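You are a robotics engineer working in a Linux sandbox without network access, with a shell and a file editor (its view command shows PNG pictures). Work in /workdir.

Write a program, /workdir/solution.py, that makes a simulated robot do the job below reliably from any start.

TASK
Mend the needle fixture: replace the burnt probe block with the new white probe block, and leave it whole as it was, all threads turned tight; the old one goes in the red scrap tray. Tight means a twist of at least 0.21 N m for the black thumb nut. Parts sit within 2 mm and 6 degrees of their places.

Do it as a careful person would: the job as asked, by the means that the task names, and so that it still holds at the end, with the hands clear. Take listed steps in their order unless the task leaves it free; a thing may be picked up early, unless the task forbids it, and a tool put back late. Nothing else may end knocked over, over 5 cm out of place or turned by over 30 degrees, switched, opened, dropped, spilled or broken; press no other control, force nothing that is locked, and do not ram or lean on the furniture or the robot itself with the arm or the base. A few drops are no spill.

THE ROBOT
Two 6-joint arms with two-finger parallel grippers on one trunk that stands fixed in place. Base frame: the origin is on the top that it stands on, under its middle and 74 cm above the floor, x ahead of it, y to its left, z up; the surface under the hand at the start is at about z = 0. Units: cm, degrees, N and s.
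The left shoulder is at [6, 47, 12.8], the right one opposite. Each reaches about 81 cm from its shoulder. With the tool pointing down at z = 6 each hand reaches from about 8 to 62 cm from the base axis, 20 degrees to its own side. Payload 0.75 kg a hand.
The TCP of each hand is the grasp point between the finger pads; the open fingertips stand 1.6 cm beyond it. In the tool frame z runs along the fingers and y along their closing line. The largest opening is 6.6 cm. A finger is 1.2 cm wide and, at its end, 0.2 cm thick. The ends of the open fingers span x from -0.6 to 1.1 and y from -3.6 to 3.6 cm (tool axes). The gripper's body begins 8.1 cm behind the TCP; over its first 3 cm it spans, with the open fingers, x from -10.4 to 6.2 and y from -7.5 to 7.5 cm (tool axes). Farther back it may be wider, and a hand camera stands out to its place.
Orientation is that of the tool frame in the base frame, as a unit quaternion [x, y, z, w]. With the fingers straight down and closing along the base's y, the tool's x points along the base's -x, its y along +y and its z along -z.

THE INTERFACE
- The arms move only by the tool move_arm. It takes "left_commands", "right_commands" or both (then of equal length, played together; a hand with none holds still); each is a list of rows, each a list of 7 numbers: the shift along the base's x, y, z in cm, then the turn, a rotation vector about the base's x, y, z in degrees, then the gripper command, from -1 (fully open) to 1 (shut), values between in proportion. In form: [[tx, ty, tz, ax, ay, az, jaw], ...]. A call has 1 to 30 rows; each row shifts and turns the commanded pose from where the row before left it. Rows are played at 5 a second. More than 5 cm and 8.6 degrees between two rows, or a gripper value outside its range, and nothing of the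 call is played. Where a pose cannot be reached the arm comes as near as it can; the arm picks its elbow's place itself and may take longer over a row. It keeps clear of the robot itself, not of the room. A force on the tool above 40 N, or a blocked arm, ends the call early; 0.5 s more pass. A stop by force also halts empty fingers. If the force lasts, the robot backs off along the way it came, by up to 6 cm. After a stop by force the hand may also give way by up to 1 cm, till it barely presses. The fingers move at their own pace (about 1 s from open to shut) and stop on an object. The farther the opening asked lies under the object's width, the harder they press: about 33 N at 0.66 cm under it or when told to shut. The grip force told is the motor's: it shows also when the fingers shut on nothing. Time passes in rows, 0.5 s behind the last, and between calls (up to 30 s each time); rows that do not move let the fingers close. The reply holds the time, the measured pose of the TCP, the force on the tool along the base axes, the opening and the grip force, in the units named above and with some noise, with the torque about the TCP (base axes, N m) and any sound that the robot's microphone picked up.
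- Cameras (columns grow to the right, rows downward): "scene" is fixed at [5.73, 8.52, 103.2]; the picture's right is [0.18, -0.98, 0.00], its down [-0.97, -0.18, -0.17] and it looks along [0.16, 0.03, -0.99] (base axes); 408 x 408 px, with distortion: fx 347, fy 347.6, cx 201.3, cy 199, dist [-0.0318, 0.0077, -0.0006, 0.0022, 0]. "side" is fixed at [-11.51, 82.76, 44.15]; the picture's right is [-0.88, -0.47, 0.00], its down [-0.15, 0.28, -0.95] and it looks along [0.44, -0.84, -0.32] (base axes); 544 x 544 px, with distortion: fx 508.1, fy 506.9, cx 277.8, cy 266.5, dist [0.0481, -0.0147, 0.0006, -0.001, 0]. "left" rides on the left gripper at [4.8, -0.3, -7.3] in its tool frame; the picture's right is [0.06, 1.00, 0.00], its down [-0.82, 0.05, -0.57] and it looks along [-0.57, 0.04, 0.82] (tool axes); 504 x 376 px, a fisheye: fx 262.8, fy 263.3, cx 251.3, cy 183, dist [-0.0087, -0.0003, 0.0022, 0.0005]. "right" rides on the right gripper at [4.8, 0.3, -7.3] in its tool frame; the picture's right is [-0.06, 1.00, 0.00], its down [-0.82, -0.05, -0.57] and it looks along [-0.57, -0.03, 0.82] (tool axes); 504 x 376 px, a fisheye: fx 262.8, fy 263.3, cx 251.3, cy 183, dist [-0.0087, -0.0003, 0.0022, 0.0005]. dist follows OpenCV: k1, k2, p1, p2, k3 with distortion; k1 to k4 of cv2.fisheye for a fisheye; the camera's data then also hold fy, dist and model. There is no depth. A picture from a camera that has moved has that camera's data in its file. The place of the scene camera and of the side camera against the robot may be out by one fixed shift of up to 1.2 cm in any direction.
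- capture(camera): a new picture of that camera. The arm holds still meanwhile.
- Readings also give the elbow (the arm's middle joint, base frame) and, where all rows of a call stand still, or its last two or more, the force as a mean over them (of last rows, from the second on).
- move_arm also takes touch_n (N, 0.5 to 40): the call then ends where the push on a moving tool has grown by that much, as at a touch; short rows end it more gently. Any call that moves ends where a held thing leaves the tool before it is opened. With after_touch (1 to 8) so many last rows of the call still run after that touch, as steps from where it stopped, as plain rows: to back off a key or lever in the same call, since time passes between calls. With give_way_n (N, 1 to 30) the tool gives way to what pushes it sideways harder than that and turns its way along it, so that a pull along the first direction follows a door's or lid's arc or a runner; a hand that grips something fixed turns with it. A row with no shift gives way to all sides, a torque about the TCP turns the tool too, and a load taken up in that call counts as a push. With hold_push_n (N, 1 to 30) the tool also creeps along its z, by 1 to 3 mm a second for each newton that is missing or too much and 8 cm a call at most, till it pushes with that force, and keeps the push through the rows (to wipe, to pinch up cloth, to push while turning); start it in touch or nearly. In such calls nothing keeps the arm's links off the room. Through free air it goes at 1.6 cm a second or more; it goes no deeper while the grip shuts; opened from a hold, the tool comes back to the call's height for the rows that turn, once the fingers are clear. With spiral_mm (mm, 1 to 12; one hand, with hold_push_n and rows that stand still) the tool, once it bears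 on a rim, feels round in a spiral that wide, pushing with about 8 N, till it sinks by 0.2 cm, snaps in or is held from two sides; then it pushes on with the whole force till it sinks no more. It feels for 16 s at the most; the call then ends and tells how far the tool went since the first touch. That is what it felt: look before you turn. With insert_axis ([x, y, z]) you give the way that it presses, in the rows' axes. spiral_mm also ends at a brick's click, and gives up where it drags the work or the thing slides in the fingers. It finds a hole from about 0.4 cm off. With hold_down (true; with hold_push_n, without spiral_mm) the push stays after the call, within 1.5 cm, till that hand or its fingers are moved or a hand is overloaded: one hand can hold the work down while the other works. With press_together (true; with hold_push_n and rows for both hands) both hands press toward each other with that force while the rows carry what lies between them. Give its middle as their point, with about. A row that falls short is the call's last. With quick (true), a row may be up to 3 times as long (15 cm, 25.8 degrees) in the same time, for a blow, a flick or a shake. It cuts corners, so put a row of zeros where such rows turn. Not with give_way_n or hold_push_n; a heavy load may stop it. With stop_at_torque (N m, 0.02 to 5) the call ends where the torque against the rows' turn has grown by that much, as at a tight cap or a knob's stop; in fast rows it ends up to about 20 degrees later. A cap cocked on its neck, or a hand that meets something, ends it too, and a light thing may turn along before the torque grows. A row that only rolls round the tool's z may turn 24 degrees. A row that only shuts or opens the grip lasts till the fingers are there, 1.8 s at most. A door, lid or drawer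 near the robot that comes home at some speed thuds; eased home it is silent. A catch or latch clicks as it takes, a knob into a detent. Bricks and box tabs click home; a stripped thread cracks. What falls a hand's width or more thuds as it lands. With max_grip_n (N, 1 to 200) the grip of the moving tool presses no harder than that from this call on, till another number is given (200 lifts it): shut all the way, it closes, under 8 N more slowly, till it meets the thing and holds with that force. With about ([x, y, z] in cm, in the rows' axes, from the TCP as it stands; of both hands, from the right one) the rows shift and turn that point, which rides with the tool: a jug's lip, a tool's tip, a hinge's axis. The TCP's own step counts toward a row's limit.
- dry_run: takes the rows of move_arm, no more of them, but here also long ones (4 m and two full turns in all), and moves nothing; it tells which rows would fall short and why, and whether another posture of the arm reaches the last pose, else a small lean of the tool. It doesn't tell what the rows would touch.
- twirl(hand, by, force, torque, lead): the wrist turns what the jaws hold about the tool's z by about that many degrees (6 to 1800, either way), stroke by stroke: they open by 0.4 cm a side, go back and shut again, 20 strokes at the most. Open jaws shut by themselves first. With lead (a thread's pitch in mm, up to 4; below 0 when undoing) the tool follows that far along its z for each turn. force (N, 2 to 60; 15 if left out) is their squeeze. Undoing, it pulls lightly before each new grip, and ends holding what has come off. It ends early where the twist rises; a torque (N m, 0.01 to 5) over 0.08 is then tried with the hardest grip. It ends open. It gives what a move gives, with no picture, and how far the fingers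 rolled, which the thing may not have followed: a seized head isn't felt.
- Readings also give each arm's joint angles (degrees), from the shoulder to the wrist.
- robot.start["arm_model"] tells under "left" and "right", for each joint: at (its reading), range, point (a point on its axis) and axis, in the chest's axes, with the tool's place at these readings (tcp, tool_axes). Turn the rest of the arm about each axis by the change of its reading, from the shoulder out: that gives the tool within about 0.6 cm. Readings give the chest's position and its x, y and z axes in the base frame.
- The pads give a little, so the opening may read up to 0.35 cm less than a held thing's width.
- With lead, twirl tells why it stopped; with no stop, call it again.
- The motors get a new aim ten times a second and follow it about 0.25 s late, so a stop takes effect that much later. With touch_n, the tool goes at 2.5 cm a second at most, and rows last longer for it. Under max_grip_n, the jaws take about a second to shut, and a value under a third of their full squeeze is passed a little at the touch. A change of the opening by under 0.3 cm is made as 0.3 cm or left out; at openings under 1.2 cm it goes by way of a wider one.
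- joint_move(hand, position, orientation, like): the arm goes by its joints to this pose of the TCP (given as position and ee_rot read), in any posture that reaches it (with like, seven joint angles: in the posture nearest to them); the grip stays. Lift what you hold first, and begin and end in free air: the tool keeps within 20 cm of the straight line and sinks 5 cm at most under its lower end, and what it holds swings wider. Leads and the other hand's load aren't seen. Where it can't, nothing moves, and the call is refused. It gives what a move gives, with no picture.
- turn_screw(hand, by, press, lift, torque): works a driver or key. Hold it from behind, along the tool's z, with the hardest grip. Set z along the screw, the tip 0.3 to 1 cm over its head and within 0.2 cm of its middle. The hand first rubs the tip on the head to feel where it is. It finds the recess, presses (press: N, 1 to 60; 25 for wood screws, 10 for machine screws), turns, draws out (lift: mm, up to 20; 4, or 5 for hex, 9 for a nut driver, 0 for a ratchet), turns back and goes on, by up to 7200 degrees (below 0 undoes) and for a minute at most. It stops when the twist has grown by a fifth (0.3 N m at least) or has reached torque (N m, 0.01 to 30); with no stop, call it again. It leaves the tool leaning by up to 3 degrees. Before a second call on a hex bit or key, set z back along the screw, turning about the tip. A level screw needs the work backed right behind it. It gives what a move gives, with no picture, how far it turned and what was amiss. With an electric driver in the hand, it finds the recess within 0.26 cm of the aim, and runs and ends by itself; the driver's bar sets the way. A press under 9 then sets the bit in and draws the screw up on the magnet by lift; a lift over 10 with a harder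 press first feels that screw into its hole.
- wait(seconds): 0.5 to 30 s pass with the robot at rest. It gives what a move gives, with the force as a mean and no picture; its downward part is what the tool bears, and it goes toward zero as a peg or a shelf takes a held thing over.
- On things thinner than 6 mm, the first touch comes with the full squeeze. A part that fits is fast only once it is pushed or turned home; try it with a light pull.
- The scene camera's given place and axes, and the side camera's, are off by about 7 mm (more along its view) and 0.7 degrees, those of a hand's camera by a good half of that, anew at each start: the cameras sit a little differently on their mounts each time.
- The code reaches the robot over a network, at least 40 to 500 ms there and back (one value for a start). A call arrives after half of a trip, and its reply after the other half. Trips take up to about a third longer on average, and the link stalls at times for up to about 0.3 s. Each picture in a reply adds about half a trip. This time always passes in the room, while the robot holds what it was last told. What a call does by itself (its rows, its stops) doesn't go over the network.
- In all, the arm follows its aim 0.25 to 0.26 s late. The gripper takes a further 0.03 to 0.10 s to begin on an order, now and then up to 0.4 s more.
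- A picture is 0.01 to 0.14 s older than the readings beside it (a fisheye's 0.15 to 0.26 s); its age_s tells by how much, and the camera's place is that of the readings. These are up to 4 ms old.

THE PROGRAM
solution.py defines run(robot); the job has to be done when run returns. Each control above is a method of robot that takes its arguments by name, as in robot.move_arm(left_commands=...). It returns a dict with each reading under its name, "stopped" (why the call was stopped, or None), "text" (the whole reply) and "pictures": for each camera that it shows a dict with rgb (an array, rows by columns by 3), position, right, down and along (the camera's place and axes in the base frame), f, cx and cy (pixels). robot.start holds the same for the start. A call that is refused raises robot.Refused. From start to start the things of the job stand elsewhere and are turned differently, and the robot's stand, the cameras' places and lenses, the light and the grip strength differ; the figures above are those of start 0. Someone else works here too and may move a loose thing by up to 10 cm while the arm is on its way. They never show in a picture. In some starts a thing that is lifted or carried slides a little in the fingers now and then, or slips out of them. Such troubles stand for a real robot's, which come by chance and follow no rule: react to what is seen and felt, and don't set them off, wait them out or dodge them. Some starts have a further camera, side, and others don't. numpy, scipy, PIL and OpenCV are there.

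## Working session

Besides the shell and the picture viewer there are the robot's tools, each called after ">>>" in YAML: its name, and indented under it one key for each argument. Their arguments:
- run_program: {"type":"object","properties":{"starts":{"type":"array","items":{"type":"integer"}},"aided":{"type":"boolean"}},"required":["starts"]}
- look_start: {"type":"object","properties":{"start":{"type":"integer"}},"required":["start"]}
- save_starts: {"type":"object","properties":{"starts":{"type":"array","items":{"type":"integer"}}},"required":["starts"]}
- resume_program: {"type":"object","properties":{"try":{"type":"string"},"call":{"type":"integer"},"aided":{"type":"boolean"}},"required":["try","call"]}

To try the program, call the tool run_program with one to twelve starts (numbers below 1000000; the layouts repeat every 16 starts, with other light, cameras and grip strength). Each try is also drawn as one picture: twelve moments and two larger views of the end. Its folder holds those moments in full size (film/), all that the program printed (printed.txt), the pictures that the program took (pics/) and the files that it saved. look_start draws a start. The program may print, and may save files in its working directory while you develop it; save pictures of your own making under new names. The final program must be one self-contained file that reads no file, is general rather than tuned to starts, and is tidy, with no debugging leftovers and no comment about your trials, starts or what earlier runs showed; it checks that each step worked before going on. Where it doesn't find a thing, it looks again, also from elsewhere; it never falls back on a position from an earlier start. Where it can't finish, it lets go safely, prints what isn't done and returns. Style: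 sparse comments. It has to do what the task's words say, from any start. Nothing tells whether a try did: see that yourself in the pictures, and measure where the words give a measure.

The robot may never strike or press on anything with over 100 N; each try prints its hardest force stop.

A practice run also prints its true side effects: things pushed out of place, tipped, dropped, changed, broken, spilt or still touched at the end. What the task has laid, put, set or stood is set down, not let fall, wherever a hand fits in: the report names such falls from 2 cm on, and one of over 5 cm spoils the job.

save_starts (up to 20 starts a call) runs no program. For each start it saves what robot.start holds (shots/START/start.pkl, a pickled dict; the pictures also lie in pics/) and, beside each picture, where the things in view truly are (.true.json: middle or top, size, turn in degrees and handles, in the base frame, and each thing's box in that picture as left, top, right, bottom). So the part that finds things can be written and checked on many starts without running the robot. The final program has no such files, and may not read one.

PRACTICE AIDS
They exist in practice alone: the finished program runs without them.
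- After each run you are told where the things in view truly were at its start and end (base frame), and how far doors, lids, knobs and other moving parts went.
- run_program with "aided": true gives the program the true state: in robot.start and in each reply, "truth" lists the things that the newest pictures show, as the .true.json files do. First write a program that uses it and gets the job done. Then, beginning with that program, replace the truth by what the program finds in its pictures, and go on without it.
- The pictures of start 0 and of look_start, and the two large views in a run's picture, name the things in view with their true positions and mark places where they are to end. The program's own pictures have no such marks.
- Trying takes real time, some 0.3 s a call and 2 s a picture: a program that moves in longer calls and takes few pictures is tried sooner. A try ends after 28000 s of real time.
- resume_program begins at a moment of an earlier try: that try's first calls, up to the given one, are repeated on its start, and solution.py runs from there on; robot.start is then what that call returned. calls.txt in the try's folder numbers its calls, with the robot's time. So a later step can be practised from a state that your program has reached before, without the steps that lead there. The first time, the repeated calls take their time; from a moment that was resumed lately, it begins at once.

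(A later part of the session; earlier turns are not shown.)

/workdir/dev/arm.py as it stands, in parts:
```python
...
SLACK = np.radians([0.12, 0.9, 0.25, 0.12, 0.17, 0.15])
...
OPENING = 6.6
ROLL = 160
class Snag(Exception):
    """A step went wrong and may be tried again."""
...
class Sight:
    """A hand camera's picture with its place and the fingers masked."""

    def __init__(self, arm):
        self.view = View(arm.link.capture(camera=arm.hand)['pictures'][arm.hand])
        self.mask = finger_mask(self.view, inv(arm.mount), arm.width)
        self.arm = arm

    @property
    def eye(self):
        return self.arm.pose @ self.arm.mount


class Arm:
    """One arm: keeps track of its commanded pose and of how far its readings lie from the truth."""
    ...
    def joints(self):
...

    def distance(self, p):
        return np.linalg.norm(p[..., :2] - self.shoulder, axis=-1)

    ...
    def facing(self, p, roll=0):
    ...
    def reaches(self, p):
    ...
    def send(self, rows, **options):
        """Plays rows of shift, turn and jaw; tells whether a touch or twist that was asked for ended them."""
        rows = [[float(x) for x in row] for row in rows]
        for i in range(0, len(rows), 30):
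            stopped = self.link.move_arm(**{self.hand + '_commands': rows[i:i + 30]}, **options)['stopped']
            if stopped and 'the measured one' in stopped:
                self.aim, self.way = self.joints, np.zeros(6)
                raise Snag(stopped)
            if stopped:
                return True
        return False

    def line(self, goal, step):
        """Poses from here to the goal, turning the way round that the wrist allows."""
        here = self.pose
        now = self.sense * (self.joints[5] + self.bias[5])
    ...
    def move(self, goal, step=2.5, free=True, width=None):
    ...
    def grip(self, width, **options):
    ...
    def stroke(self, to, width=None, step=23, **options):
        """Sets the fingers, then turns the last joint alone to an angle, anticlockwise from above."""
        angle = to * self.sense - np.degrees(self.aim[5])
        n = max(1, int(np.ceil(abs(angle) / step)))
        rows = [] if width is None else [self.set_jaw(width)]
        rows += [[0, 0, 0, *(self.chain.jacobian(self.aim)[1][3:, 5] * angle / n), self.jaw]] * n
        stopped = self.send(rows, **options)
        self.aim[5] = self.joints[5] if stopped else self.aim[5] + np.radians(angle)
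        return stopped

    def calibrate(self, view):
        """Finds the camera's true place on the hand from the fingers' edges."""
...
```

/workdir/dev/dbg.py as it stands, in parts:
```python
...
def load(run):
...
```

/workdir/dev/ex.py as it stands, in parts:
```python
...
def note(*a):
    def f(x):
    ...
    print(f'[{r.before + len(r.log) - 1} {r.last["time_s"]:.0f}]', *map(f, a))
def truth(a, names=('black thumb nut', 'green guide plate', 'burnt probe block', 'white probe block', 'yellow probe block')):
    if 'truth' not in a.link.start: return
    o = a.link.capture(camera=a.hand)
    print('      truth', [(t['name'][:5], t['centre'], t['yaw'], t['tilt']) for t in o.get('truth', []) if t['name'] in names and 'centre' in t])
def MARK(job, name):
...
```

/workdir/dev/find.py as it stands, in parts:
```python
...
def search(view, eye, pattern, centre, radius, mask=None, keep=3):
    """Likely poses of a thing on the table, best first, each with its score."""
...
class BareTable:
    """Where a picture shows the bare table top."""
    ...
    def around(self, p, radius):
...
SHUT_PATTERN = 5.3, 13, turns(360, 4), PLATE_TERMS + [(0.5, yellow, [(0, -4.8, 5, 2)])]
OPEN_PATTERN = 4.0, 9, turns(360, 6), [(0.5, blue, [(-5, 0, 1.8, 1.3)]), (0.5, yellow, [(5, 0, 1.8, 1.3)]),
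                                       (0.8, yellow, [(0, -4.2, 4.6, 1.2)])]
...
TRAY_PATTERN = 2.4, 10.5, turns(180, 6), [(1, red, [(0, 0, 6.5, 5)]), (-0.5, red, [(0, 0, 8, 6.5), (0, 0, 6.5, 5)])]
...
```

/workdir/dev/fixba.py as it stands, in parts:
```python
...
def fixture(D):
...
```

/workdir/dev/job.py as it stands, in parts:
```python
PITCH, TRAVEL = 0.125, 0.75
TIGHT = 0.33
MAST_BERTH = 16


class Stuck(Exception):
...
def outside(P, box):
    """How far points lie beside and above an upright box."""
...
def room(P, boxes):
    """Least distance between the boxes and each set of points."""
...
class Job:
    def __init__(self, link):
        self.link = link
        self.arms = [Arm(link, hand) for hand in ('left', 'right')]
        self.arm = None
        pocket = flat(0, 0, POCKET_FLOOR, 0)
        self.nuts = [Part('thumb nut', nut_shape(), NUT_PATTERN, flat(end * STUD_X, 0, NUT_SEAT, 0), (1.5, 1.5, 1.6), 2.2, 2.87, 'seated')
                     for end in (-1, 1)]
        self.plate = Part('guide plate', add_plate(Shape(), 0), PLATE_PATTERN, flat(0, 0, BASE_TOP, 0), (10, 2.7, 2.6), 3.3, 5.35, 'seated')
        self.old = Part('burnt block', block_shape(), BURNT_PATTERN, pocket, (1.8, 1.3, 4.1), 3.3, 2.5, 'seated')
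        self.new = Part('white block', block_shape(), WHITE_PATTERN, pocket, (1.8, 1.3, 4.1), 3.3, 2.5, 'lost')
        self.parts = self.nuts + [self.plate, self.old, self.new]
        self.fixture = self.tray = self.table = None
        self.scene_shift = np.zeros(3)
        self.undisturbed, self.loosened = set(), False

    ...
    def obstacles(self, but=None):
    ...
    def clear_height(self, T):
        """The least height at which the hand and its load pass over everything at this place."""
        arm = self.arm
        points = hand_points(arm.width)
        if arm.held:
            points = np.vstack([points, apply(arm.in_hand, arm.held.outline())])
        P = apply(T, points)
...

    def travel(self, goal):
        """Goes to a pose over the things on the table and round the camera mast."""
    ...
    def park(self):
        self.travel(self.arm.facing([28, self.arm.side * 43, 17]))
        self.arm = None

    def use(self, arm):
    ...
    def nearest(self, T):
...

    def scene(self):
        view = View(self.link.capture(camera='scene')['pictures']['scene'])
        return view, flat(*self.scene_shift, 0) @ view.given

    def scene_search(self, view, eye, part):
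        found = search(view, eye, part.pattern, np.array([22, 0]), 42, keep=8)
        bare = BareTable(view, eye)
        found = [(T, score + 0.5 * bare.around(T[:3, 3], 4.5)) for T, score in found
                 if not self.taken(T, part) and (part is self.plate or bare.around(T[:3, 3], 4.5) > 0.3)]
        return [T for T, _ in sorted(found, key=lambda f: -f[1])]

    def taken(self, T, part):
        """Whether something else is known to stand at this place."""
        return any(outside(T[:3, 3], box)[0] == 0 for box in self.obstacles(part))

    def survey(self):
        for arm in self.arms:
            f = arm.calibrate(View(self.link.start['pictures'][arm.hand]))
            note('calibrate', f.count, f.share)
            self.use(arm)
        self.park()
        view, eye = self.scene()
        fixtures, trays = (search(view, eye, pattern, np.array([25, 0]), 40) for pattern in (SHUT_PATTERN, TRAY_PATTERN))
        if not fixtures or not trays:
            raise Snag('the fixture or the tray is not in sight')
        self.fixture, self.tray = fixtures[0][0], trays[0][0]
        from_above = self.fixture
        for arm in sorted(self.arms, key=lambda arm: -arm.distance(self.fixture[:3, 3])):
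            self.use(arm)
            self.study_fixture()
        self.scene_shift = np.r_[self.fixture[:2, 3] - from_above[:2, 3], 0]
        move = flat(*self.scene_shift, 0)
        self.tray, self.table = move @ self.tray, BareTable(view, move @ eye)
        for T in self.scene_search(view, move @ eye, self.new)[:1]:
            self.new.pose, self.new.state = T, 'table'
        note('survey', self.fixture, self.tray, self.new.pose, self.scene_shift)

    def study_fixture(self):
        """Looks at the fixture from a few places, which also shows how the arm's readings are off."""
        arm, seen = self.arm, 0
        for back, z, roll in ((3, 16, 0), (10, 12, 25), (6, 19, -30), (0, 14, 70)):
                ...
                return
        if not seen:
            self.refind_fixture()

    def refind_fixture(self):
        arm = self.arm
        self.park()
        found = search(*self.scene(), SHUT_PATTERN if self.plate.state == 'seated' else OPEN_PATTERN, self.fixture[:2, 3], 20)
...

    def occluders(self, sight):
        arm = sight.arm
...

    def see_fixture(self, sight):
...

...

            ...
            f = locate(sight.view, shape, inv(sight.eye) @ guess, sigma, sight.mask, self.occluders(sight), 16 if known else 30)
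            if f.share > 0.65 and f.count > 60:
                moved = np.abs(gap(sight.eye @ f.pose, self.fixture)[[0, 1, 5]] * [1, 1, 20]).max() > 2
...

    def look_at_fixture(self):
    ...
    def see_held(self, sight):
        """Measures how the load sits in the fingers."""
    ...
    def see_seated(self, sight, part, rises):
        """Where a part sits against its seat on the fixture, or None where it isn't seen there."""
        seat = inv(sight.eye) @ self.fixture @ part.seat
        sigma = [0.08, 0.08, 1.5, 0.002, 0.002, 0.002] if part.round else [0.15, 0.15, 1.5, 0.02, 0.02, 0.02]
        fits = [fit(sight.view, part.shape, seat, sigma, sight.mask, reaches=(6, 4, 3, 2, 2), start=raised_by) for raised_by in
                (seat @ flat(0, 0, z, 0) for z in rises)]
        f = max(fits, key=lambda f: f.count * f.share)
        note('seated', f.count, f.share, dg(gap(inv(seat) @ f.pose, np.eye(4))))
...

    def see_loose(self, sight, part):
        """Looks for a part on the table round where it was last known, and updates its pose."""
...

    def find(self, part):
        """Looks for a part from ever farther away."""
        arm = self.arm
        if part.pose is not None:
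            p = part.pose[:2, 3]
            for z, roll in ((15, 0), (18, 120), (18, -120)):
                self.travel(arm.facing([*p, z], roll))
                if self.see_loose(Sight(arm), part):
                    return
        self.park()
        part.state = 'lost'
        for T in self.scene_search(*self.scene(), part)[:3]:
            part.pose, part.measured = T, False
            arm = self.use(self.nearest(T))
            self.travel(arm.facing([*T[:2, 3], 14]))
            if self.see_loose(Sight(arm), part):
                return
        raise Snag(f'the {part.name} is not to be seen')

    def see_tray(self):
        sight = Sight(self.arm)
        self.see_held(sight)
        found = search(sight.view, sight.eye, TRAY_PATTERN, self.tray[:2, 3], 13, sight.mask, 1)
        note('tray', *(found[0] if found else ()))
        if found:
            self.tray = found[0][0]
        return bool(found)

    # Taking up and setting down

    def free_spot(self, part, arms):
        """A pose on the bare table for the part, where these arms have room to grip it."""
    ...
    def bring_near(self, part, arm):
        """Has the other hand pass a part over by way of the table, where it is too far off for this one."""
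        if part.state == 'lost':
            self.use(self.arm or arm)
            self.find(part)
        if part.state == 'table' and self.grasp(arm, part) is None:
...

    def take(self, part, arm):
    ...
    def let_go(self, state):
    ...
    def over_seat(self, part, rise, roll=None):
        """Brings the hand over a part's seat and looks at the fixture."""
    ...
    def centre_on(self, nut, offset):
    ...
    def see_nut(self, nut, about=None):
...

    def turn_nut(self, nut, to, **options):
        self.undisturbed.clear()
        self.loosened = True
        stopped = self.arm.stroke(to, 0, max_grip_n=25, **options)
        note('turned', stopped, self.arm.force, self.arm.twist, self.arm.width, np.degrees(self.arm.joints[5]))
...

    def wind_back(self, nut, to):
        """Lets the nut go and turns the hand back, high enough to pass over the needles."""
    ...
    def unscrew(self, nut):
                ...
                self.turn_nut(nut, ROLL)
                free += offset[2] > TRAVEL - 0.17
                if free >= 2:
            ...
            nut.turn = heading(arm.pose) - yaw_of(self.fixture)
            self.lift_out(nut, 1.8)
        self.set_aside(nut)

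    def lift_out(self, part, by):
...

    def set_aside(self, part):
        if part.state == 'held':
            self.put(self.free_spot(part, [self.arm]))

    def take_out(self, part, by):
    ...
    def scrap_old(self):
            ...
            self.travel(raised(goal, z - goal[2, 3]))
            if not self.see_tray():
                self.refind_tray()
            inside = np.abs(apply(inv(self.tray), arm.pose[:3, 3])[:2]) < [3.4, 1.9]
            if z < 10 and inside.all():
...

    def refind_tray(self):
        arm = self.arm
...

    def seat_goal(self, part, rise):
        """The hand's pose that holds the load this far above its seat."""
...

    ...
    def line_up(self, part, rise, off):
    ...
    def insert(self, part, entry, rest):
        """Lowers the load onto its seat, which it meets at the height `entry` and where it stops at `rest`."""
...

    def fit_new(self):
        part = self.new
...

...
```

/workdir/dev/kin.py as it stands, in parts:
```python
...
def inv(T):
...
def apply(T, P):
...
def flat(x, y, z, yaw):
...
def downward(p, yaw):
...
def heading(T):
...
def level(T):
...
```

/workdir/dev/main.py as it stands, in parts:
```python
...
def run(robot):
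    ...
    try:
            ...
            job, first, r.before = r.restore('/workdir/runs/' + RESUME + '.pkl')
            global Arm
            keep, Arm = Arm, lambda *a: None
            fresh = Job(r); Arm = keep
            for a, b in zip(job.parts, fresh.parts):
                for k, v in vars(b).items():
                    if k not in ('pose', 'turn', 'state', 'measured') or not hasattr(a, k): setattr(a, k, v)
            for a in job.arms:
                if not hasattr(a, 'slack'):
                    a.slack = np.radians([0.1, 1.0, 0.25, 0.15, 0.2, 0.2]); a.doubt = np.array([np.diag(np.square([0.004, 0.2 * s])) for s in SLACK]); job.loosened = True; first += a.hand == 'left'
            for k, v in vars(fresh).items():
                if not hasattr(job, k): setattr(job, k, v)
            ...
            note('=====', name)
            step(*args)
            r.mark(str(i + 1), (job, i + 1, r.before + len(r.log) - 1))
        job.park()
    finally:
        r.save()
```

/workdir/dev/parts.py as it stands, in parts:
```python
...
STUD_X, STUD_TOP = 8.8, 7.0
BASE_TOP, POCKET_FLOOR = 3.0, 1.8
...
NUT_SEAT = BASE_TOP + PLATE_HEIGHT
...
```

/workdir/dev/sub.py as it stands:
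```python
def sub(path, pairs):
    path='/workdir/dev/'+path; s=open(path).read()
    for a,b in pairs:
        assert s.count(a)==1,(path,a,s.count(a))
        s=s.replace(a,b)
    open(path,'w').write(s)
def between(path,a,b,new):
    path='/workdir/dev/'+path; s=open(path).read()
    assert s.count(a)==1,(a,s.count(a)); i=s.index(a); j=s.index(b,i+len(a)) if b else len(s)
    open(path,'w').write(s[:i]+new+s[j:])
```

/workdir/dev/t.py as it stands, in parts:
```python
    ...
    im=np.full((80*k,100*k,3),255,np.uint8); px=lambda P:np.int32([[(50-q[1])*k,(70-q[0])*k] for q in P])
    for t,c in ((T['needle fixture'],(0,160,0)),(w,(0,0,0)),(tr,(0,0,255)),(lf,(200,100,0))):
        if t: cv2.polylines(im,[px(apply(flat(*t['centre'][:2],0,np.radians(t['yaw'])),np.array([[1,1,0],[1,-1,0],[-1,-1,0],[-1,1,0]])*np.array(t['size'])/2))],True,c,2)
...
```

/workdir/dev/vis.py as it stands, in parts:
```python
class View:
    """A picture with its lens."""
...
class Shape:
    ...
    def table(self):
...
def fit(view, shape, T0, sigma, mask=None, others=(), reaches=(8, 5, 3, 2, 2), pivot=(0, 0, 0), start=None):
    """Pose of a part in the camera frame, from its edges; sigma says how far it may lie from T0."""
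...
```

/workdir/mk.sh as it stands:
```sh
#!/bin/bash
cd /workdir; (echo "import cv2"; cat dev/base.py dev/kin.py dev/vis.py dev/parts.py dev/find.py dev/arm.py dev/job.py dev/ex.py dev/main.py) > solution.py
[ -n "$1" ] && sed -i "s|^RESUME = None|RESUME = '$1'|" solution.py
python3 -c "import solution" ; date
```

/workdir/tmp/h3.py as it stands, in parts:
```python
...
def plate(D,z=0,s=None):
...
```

View /workdir/tmp/a.png

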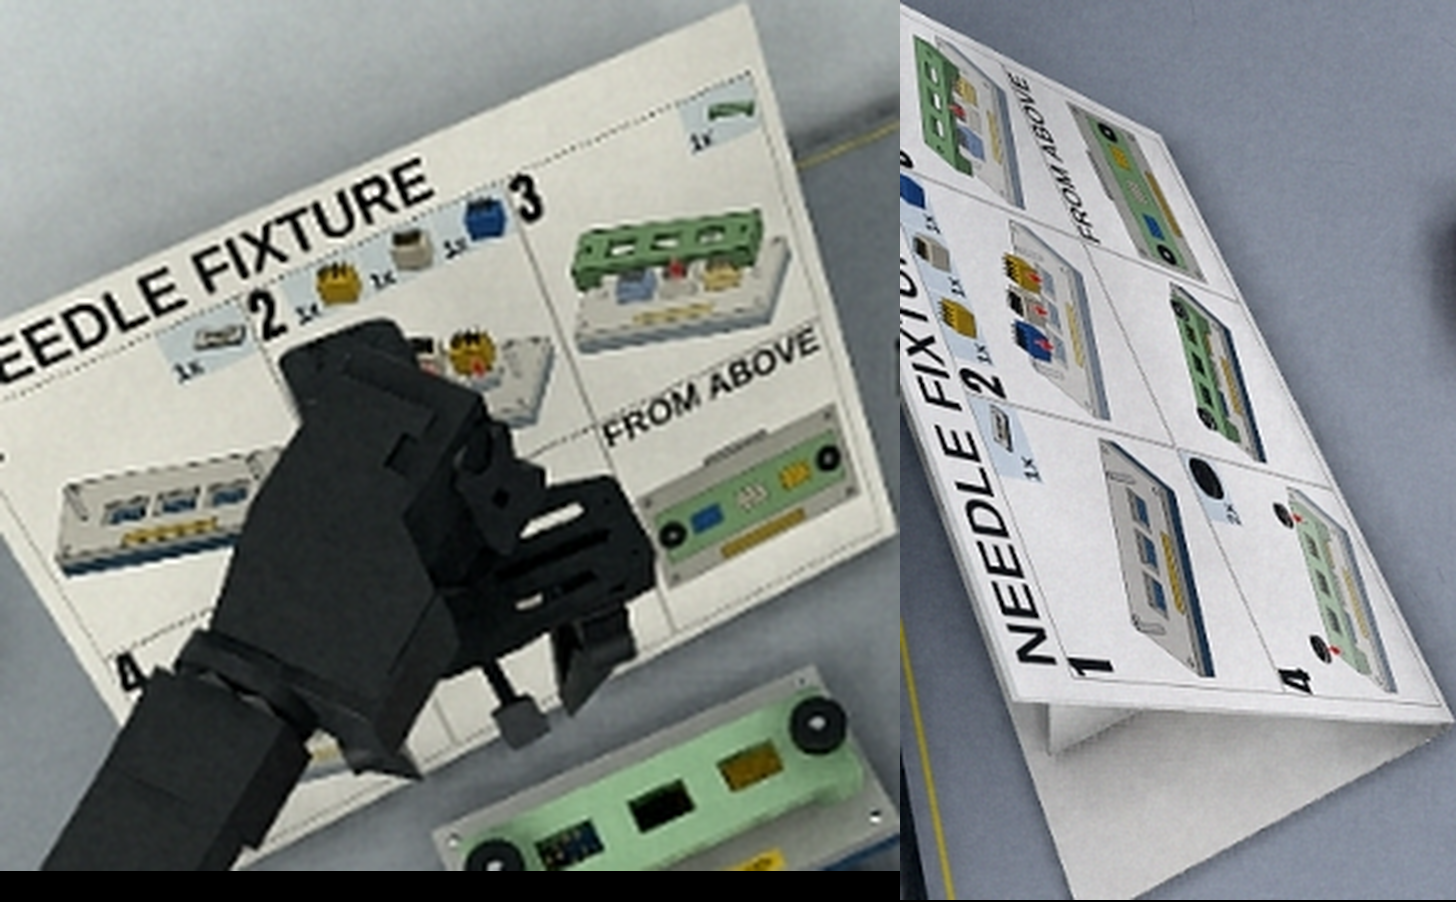

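```bash
cd /workdir/dev; python3 - <<'E'
exec(open('/workdir/dev/sub.py').read())
sub('arm.py',[
("""            if stopped and 'the measured one' in stopped:
                self.aim, self.way = self.joints, np.zeros(6)
                raise Snag(stopped)
            if stopped:
                return True
        return False
""","""            if stopped:
                self.aim, self.way = self.joints, np.zeros(6)
                if 'torque grew' not in stopped:
                    raise Snag(stopped)
                return True
        return False
"""),
("tells whether a touch or twist that was asked for ended them.","tells whether a rising twist ended them."),
("""        self.aim[5] = self.joints[5] if stopped else self.aim[5] + np.radians(angle)
        return stopped
""","""        if not stopped:
            self.aim[5] += np.radians(angle)
        return stopped
"""),
("""    def distance(self, p):""","""    @property
    def wrist(self):
        return self.sense * np.degrees(self.aim[5])

    def distance(self, p):"""),
("angle = to * self.sense - np.degrees(self.aim[5])","angle = (to - self.wrist) * self.sense"),
])
sub('job.py',[
("TIGHT = 0.33\n","# twists as read, which takes in up to 0.09 N m of the wrist's friction\nTIGHT, FIRM = 0.31, 0.38\n"),
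("MAST_BERTH = 16\n","MAST_BERTH = 16\nWORKPLACE = np.array([22, 0])\n"),
("""        self.travel(self.arm.facing([28, self.arm.side * 43, 17]))
        self.arm = None
""","""        if self.arm:
            self.travel(self.arm.facing([28, self.arm.side * 43, 17]))
        self.arm = None
"""),
("if f.share > 0.65 and f.count > 60:","if f.share > 0.65 and f.count > (40 if known else 80):"),
("sigma = [0.08, 0.08, 1.5, 0.002, 0.002, 0.002] if","sigma = [0.12, 0.12, 1.5, 0.002, 0.002, 0.002] if"),
("""        fits = [fit(sight.view, part.shape, seat, sigma, sight.mask, reaches=(6, 4, 3, 2, 2), start=raised_by) for raised_by in
                (seat @ flat(0, 0, z, 0) for z in rises)]
""","""        fits = [fit(sight.view, part.shape, seat, sigma, sight.mask, reaches=(6, 4, 3, 2, 2), start=seat @ flat(0, 0, z, 0))
                for z in rises]
"""),
])
between('job.py',"    def scene(self):","    def study_fixture",'''    def scene(self):
        """Takes the hands out of the way and looks from above."""
        self.park()
        view = View(self.link.capture(camera='scene')['pictures']['scene'])
        return view, flat(*self.scene_shift, 0) @ view.given

    def scene_search(self, view, eye, part):
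        bare = BareTable(view, eye)
        found = [(T, score, bare.around(T[:3, 3], 4.5)) for T, score in search(view, eye, part.pattern, WORKPLACE, 42, keep=8)]
        found = [f for f in found if not self.taken(f[0], part) and (part is self.plate or f[2] > 0.3)]
        return [f[0] for f in sorted(found, key=lambda f: -f[1] - 0.5 * f[2])]

    def sweep(self, pattern):
        """Yields what the hands' cameras find of a pattern, all over the table."""
        for x, y in ((24, 27), (22, 9), (10, 24), (22, -9), (24, -27), (10, -24)):
            arm = self.use(self.nearest(flat(x, y, 0, 0)))
            self.travel(arm.facing([x, y, 17]))
            sight = Sight(arm)
            yield from (T for T, score in search(sight.view, sight.eye, pattern, np.array([x, y]), 14, sight.mask, 1) if score > 0.4)

    def spot(self, pattern, name, picture):
        found = search(*picture, pattern, WORKPLACE, 42)
        pose = found[0][0] if found else next(self.sweep(pattern), None)
        if pose is None:
            raise Snag(f'the {name} is not to be seen')
        return pose

    def taken(self, T, part):
        """Whether something else is known to stand at this place."""
        return any(outside(T[:3, 3], box)[0] == 0 for box in self.obstacles(part))

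    def survey(self):
        for arm in self.arms:
            self.use(arm)
        view, eye = self.scene()
        self.fixture = self.spot(SHUT_PATTERN, 'fixture', (view, eye))
        self.tray = self.spot(TRAY_PATTERN, 'scrap tray', (view, eye))
        from_above = self.fixture
        for arm in sorted(self.arms, key=lambda arm: -arm.distance(self.fixture[:3, 3])):
            self.use(arm)
            self.study_fixture()
        shift = np.r_[self.fixture[:2, 3] - from_above[:2, 3], 0]
        if np.linalg.norm(shift) < 4:
            self.scene_shift = self.scene_shift + shift
            self.tray, eye = flat(*shift, 0) @ self.tray, flat(*shift, 0) @ eye
        self.table = BareTable(view, eye)
        for T in self.scene_search(view, eye, self.new)[:1]:
            self.new.pose, self.new.state = T, 'table'
        note('survey', self.fixture, self.tray, self.new.pose, self.scene_shift)

''')
between('job.py',"        if not seen:\n            self.refind_fixture()","    def occluders",'''        if not seen:
            self.fixture = self.spot(SHUT_PATTERN if self.plate.state == 'seated' else OPEN_PATTERN, 'fixture', self.scene())
            self.use(arm)
            raise Snag('the fixture was not where it was expected')

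''')
between('job.py',"    def find(self, part):","    # Taking up",'''    def find(self, part):
        """Looks for a part from ever farther away."""
        part.state = 'lost'

        def guesses():
            if part.pose is not None:
                yield from ((part.pose, roll) for roll in (0, 120, -120))
            yield from ((T, 0) for T in self.scene_search(*self.scene(), part)[:3])
            yield from ((T, 0) for T in self.sweep(part.pattern) if not self.taken(T, part))

        for T, roll in guesses():
            part.pose, part.measured = T, False
            arm = self.use(self.arm if self.arm and self.arm.reaches(T[:3, 3]) else self.nearest(T))
            self.travel(arm.facing([*T[:2, 3], 15], roll))
            if self.see_loose(Sight(arm), part):
                return
        raise Snag(f'the {part.name} is not to be seen')

    def see_tray(self):
        arm = self.arm
        sight = Sight(arm)
        self.see_held(sight)
        found = search(sight.view, sight.eye, TRAY_PATTERN, self.tray[:2, 3], 13, sight.mask, 1)
        note('tray', *(found[0] if found else ()))
        if not found:
            self.tray = self.spot(TRAY_PATTERN, 'scrap tray', self.scene())
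            self.use(arm)
            raise Snag('the tray was not where it was expected')
        self.tray = found[0][0]

''')
between('job.py',"    def refind_tray(self):","    def seat_goal","")
sub('job.py',[
("""            if not self.see_tray():
                self.refind_tray()
""","""            self.see_tray()
"""),
("""            self.use(self.arm or arm)
            self.find(part)""","""            self.find(part)"""),
("self.arms = [Arm(link, hand) for hand in ('left', 'right')]\n","self.arms = [Arm(link, hand) for hand in ('left', 'right')]\n        for arm in self.arms:\n            f = arm.calibrate(View(link.start['pictures'][arm.hand]))\n            note('calibrate', f.count, f.share)\n"),
("    def turn_nut(self, nut, to, **options):","    def turn_nut(self, nut, to, force=25, **options):"),
("max_grip_n=25, **options","max_grip_n=force, **options"),
("free += offset[2] > TRAVEL - 0.17","free += offset[2] > TRAVEL - 0.14"),
("""            self.lift_out(nut, 1.8)
        self.set_aside(nut)""","""            self.lift_out(nut, 1.8)
        self.set_aside(nut)"""),
("""    def set_aside(self, part):
        if part.state == 'held':""","""    def set_aside(self, part):
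        if part.state == 'lost':
            self.find(part)
        if part.state == 'held':"""),
("""        arm = self.arm
        arm.grip(min(OPENING, part.gape + 0.6))""","""        arm = self.arm
        arm.grip(min(OPENING, part.gape + 0.7))"""),
])
between('job.py',"    def fit_new(self):",None,'''    def check_seated(self, part):
        offset = self.see_seated(self.look_at_fixture(), part, (0, 0.5, 1.0))
        if offset is None or offset[2] > 0.22:
            raise Snag(f'the {part.name} does not sit home')

    def fit_new(self):
        part = self.new
        if part.state == 'seated':
            self.take_out(part, 2.7)
        self.take(part, self.nearest(self.fixture))
        self.travel(self.seat_goal(part, 5))
        self.look_at_fixture()
        self.line_up(part, 3.2, 0.3)
        self.insert(part, BASE_TOP - POCKET_FLOOR, 0)
        self.let_go('seated')
        self.check_seated(part)

    def fit_plate(self):
        part = self.plate
        if part.state == 'seated':
            self.take_out(part, 5.4)
        self.take(part, self.nearest(self.fixture))
        # the plate hides the fixture once it is over it
        self.travel(self.fixture @ flat(0, -7.5, 0, 0) @ inv(self.fixture) @ self.seat_goal(part, 5.2))
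        self.look_at_fixture()
        self.travel(self.seat_goal(part, 5.2))
        self.insert(part, STUD_TOP - BASE_TOP, 0)
        self.let_go('seated')
        self.check_seated(part)

    def tighten(self, nut, near):
        """One clockwise stroke, in small steps from where the twist rises; tells the greatest twist read."""
        arm, peak = self.arm, 0
        force = 200 if near else 25
        while arm.wrist > 8 - ROLL and self.turn_nut(nut, -ROLL, force, step=10 if near else 23, stop_at_torque=0.12):
            for k in range(9):
                if arm.wrist < -ROLL or (k > 2 and peak < 0.15):
                    break
                self.turn_nut(nut, arm.wrist - 5, 200, step=2.5)
                peak = max(peak, arm.twist)
                if peak > FIRM:
                    break
            if peak > 0.15:
                break
        return peak

    def screw_on(self, nut):
        arm = self.nearest(self.fixture @ nut.seat)
        if nut.state == 'seated':
            self.use(arm).grip(nut.gape)
            self.over_seat(nut, 2.6, ROLL)
        else:
            self.take(nut, arm)
            self.travel(arm.facing(apply(self.fixture @ nut.seat, [0, 0, nut.hold + 4]), ROLL))
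            self.look_at_fixture()
            self.insert(nut, STUD_TOP - NUT_SEAT, TRAVEL)
            arm.held, nut.state = None, 'seated'
            self.turn_nut(nut, -ROLL)
            self.wind_back(nut, ROLL)
        offset = self.see_nut(nut)
        for _ in range(14):
            self.centre_on(nut, offset)
            peak = self.tighten(nut, offset[2] < 0.2)
            truth(arm)
            self.wind_back(nut, ROLL)
            offset = self.see_nut(nut, max(offset[2] - 0.1, 0))
            if peak > TIGHT and offset[2] > 0.2:
                self.unscrew(nut)
                raise Snag('the nut seized before it was down')
            if peak > TIGHT:
                print(f'nut tightened to {peak:.2f} N m as read')
                return
        raise Snag('the nut does not come tight')

    def fetch_new(self):
        self.bring_near(self.new, self.nearest(self.fixture))

    def steps(self):
        return ([('find the fixture and the tray', self.survey), ('find the white block', self.fetch_new)]
                + [('undo a nut', self.unscrew, nut) for nut in self.nuts]
                + [('lift the plate off', self.remove_plate), ('scrap the burnt block', self.scrap_old),
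                   ('fit the white block', self.fit_new), ('put the plate back', self.fit_plate)]
                + [('tighten a nut', self.screw_on, nut) for nut in self.nuts])

    # When something goes wrong

    def recover(self):
        """Gets the hand clear and finds out what became of its load."""
        arm = self.arm
        if arm is None:
            return
        part = arm.held
        if part and abs(arm.width - part.width) > 0.45:
            arm.held, part.state, part.pose = None, 'lost', level(arm.pose @ arm.in_hand)
            self.undisturbed.clear()
        if not arm.held and arm.jaw > 0.9:
            arm.grip(max(arm.width + 1.2, 4))
        arm.move(downward([*arm.pose[:2, 3], max(arm.pose[2, 3], 12)], heading(arm.pose)), 1.0)
        if part and not arm.held and room(part.pose[None, :3, 3], self.obstacles()[2:3]) < 1:
            self.over_seat(part, 5, 0 if part.round else None)
            if self.see_seated(self.look_at_fixture(), part, (0, 0.4, 0.8)) is not None:
                part.state = 'seated'

    def attempt(self, step, *args):
        for tries in range(6):
            try:
                if tries:
                    self.recover()
                step(*args)
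                return True
            except (Snag, self.link.Refused) as snag:
                print(snag)
                note('SNAG', snag)
                truth(self.arm or self.arms[0])
            except Stuck as stuck:
                print(stuck)
                break
        return False

    def withdraw(self):
        if self.arm and self.arm.held:
            self.set_aside(self.arm.held)
        self.park()
''')
sub('main.py',[("""            step(*args)
""","""            if not job.attempt(step, *args):
                print('NOT DONE', name); job.attempt(job.withdraw); return
"""),("        job.park()\n","        job.attempt(job.withdraw); note('ALL DONE')\n"),
("keep, Arm = Arm, lambda *a: None\n            fresh = Job(r); Arm = keep","fresh = Job(r)"),("            global Arm\n",""),
("""            for a in job.arms:
                if not hasattr(a, 'slack'):
                    a.slack = np.radians([0.1, 1.0, 0.25, 0.15, 0.2, 0.2]); a.doubt = np.array([np.diag(np.square([0.004, 0.2 * s])) for s in SLACK]); job.loosened = True; first += a.hand == 'left'
""",""),
("            fresh = Job(r)\n","            s0 = r.start; r.start = pickle.load(open(f'/workdir/shots/0/start.pkl', 'rb')); fresh = Job(r); r.start = s0\n")])
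s=open('ex.py').read()
s=s.replace("""[(t['name'][:5], t['centre'], t['yaw'], t['tilt']) for t in o.get('truth', []) if t['name'] in names and 'centre' in t]""","""' '.join(f"{t['name'][:5]}{t['centre']}{t['yaw']:.0f}/{t['tilt']}" for t in o.get('truth', []) if t['name'] in names and 'centre' in t)""").replace("'yellow probe block'","'needle fixture'")
open('ex.py','w').write(s)
E
cd ..; ./mk.sh
```

```text
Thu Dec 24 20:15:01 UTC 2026
```

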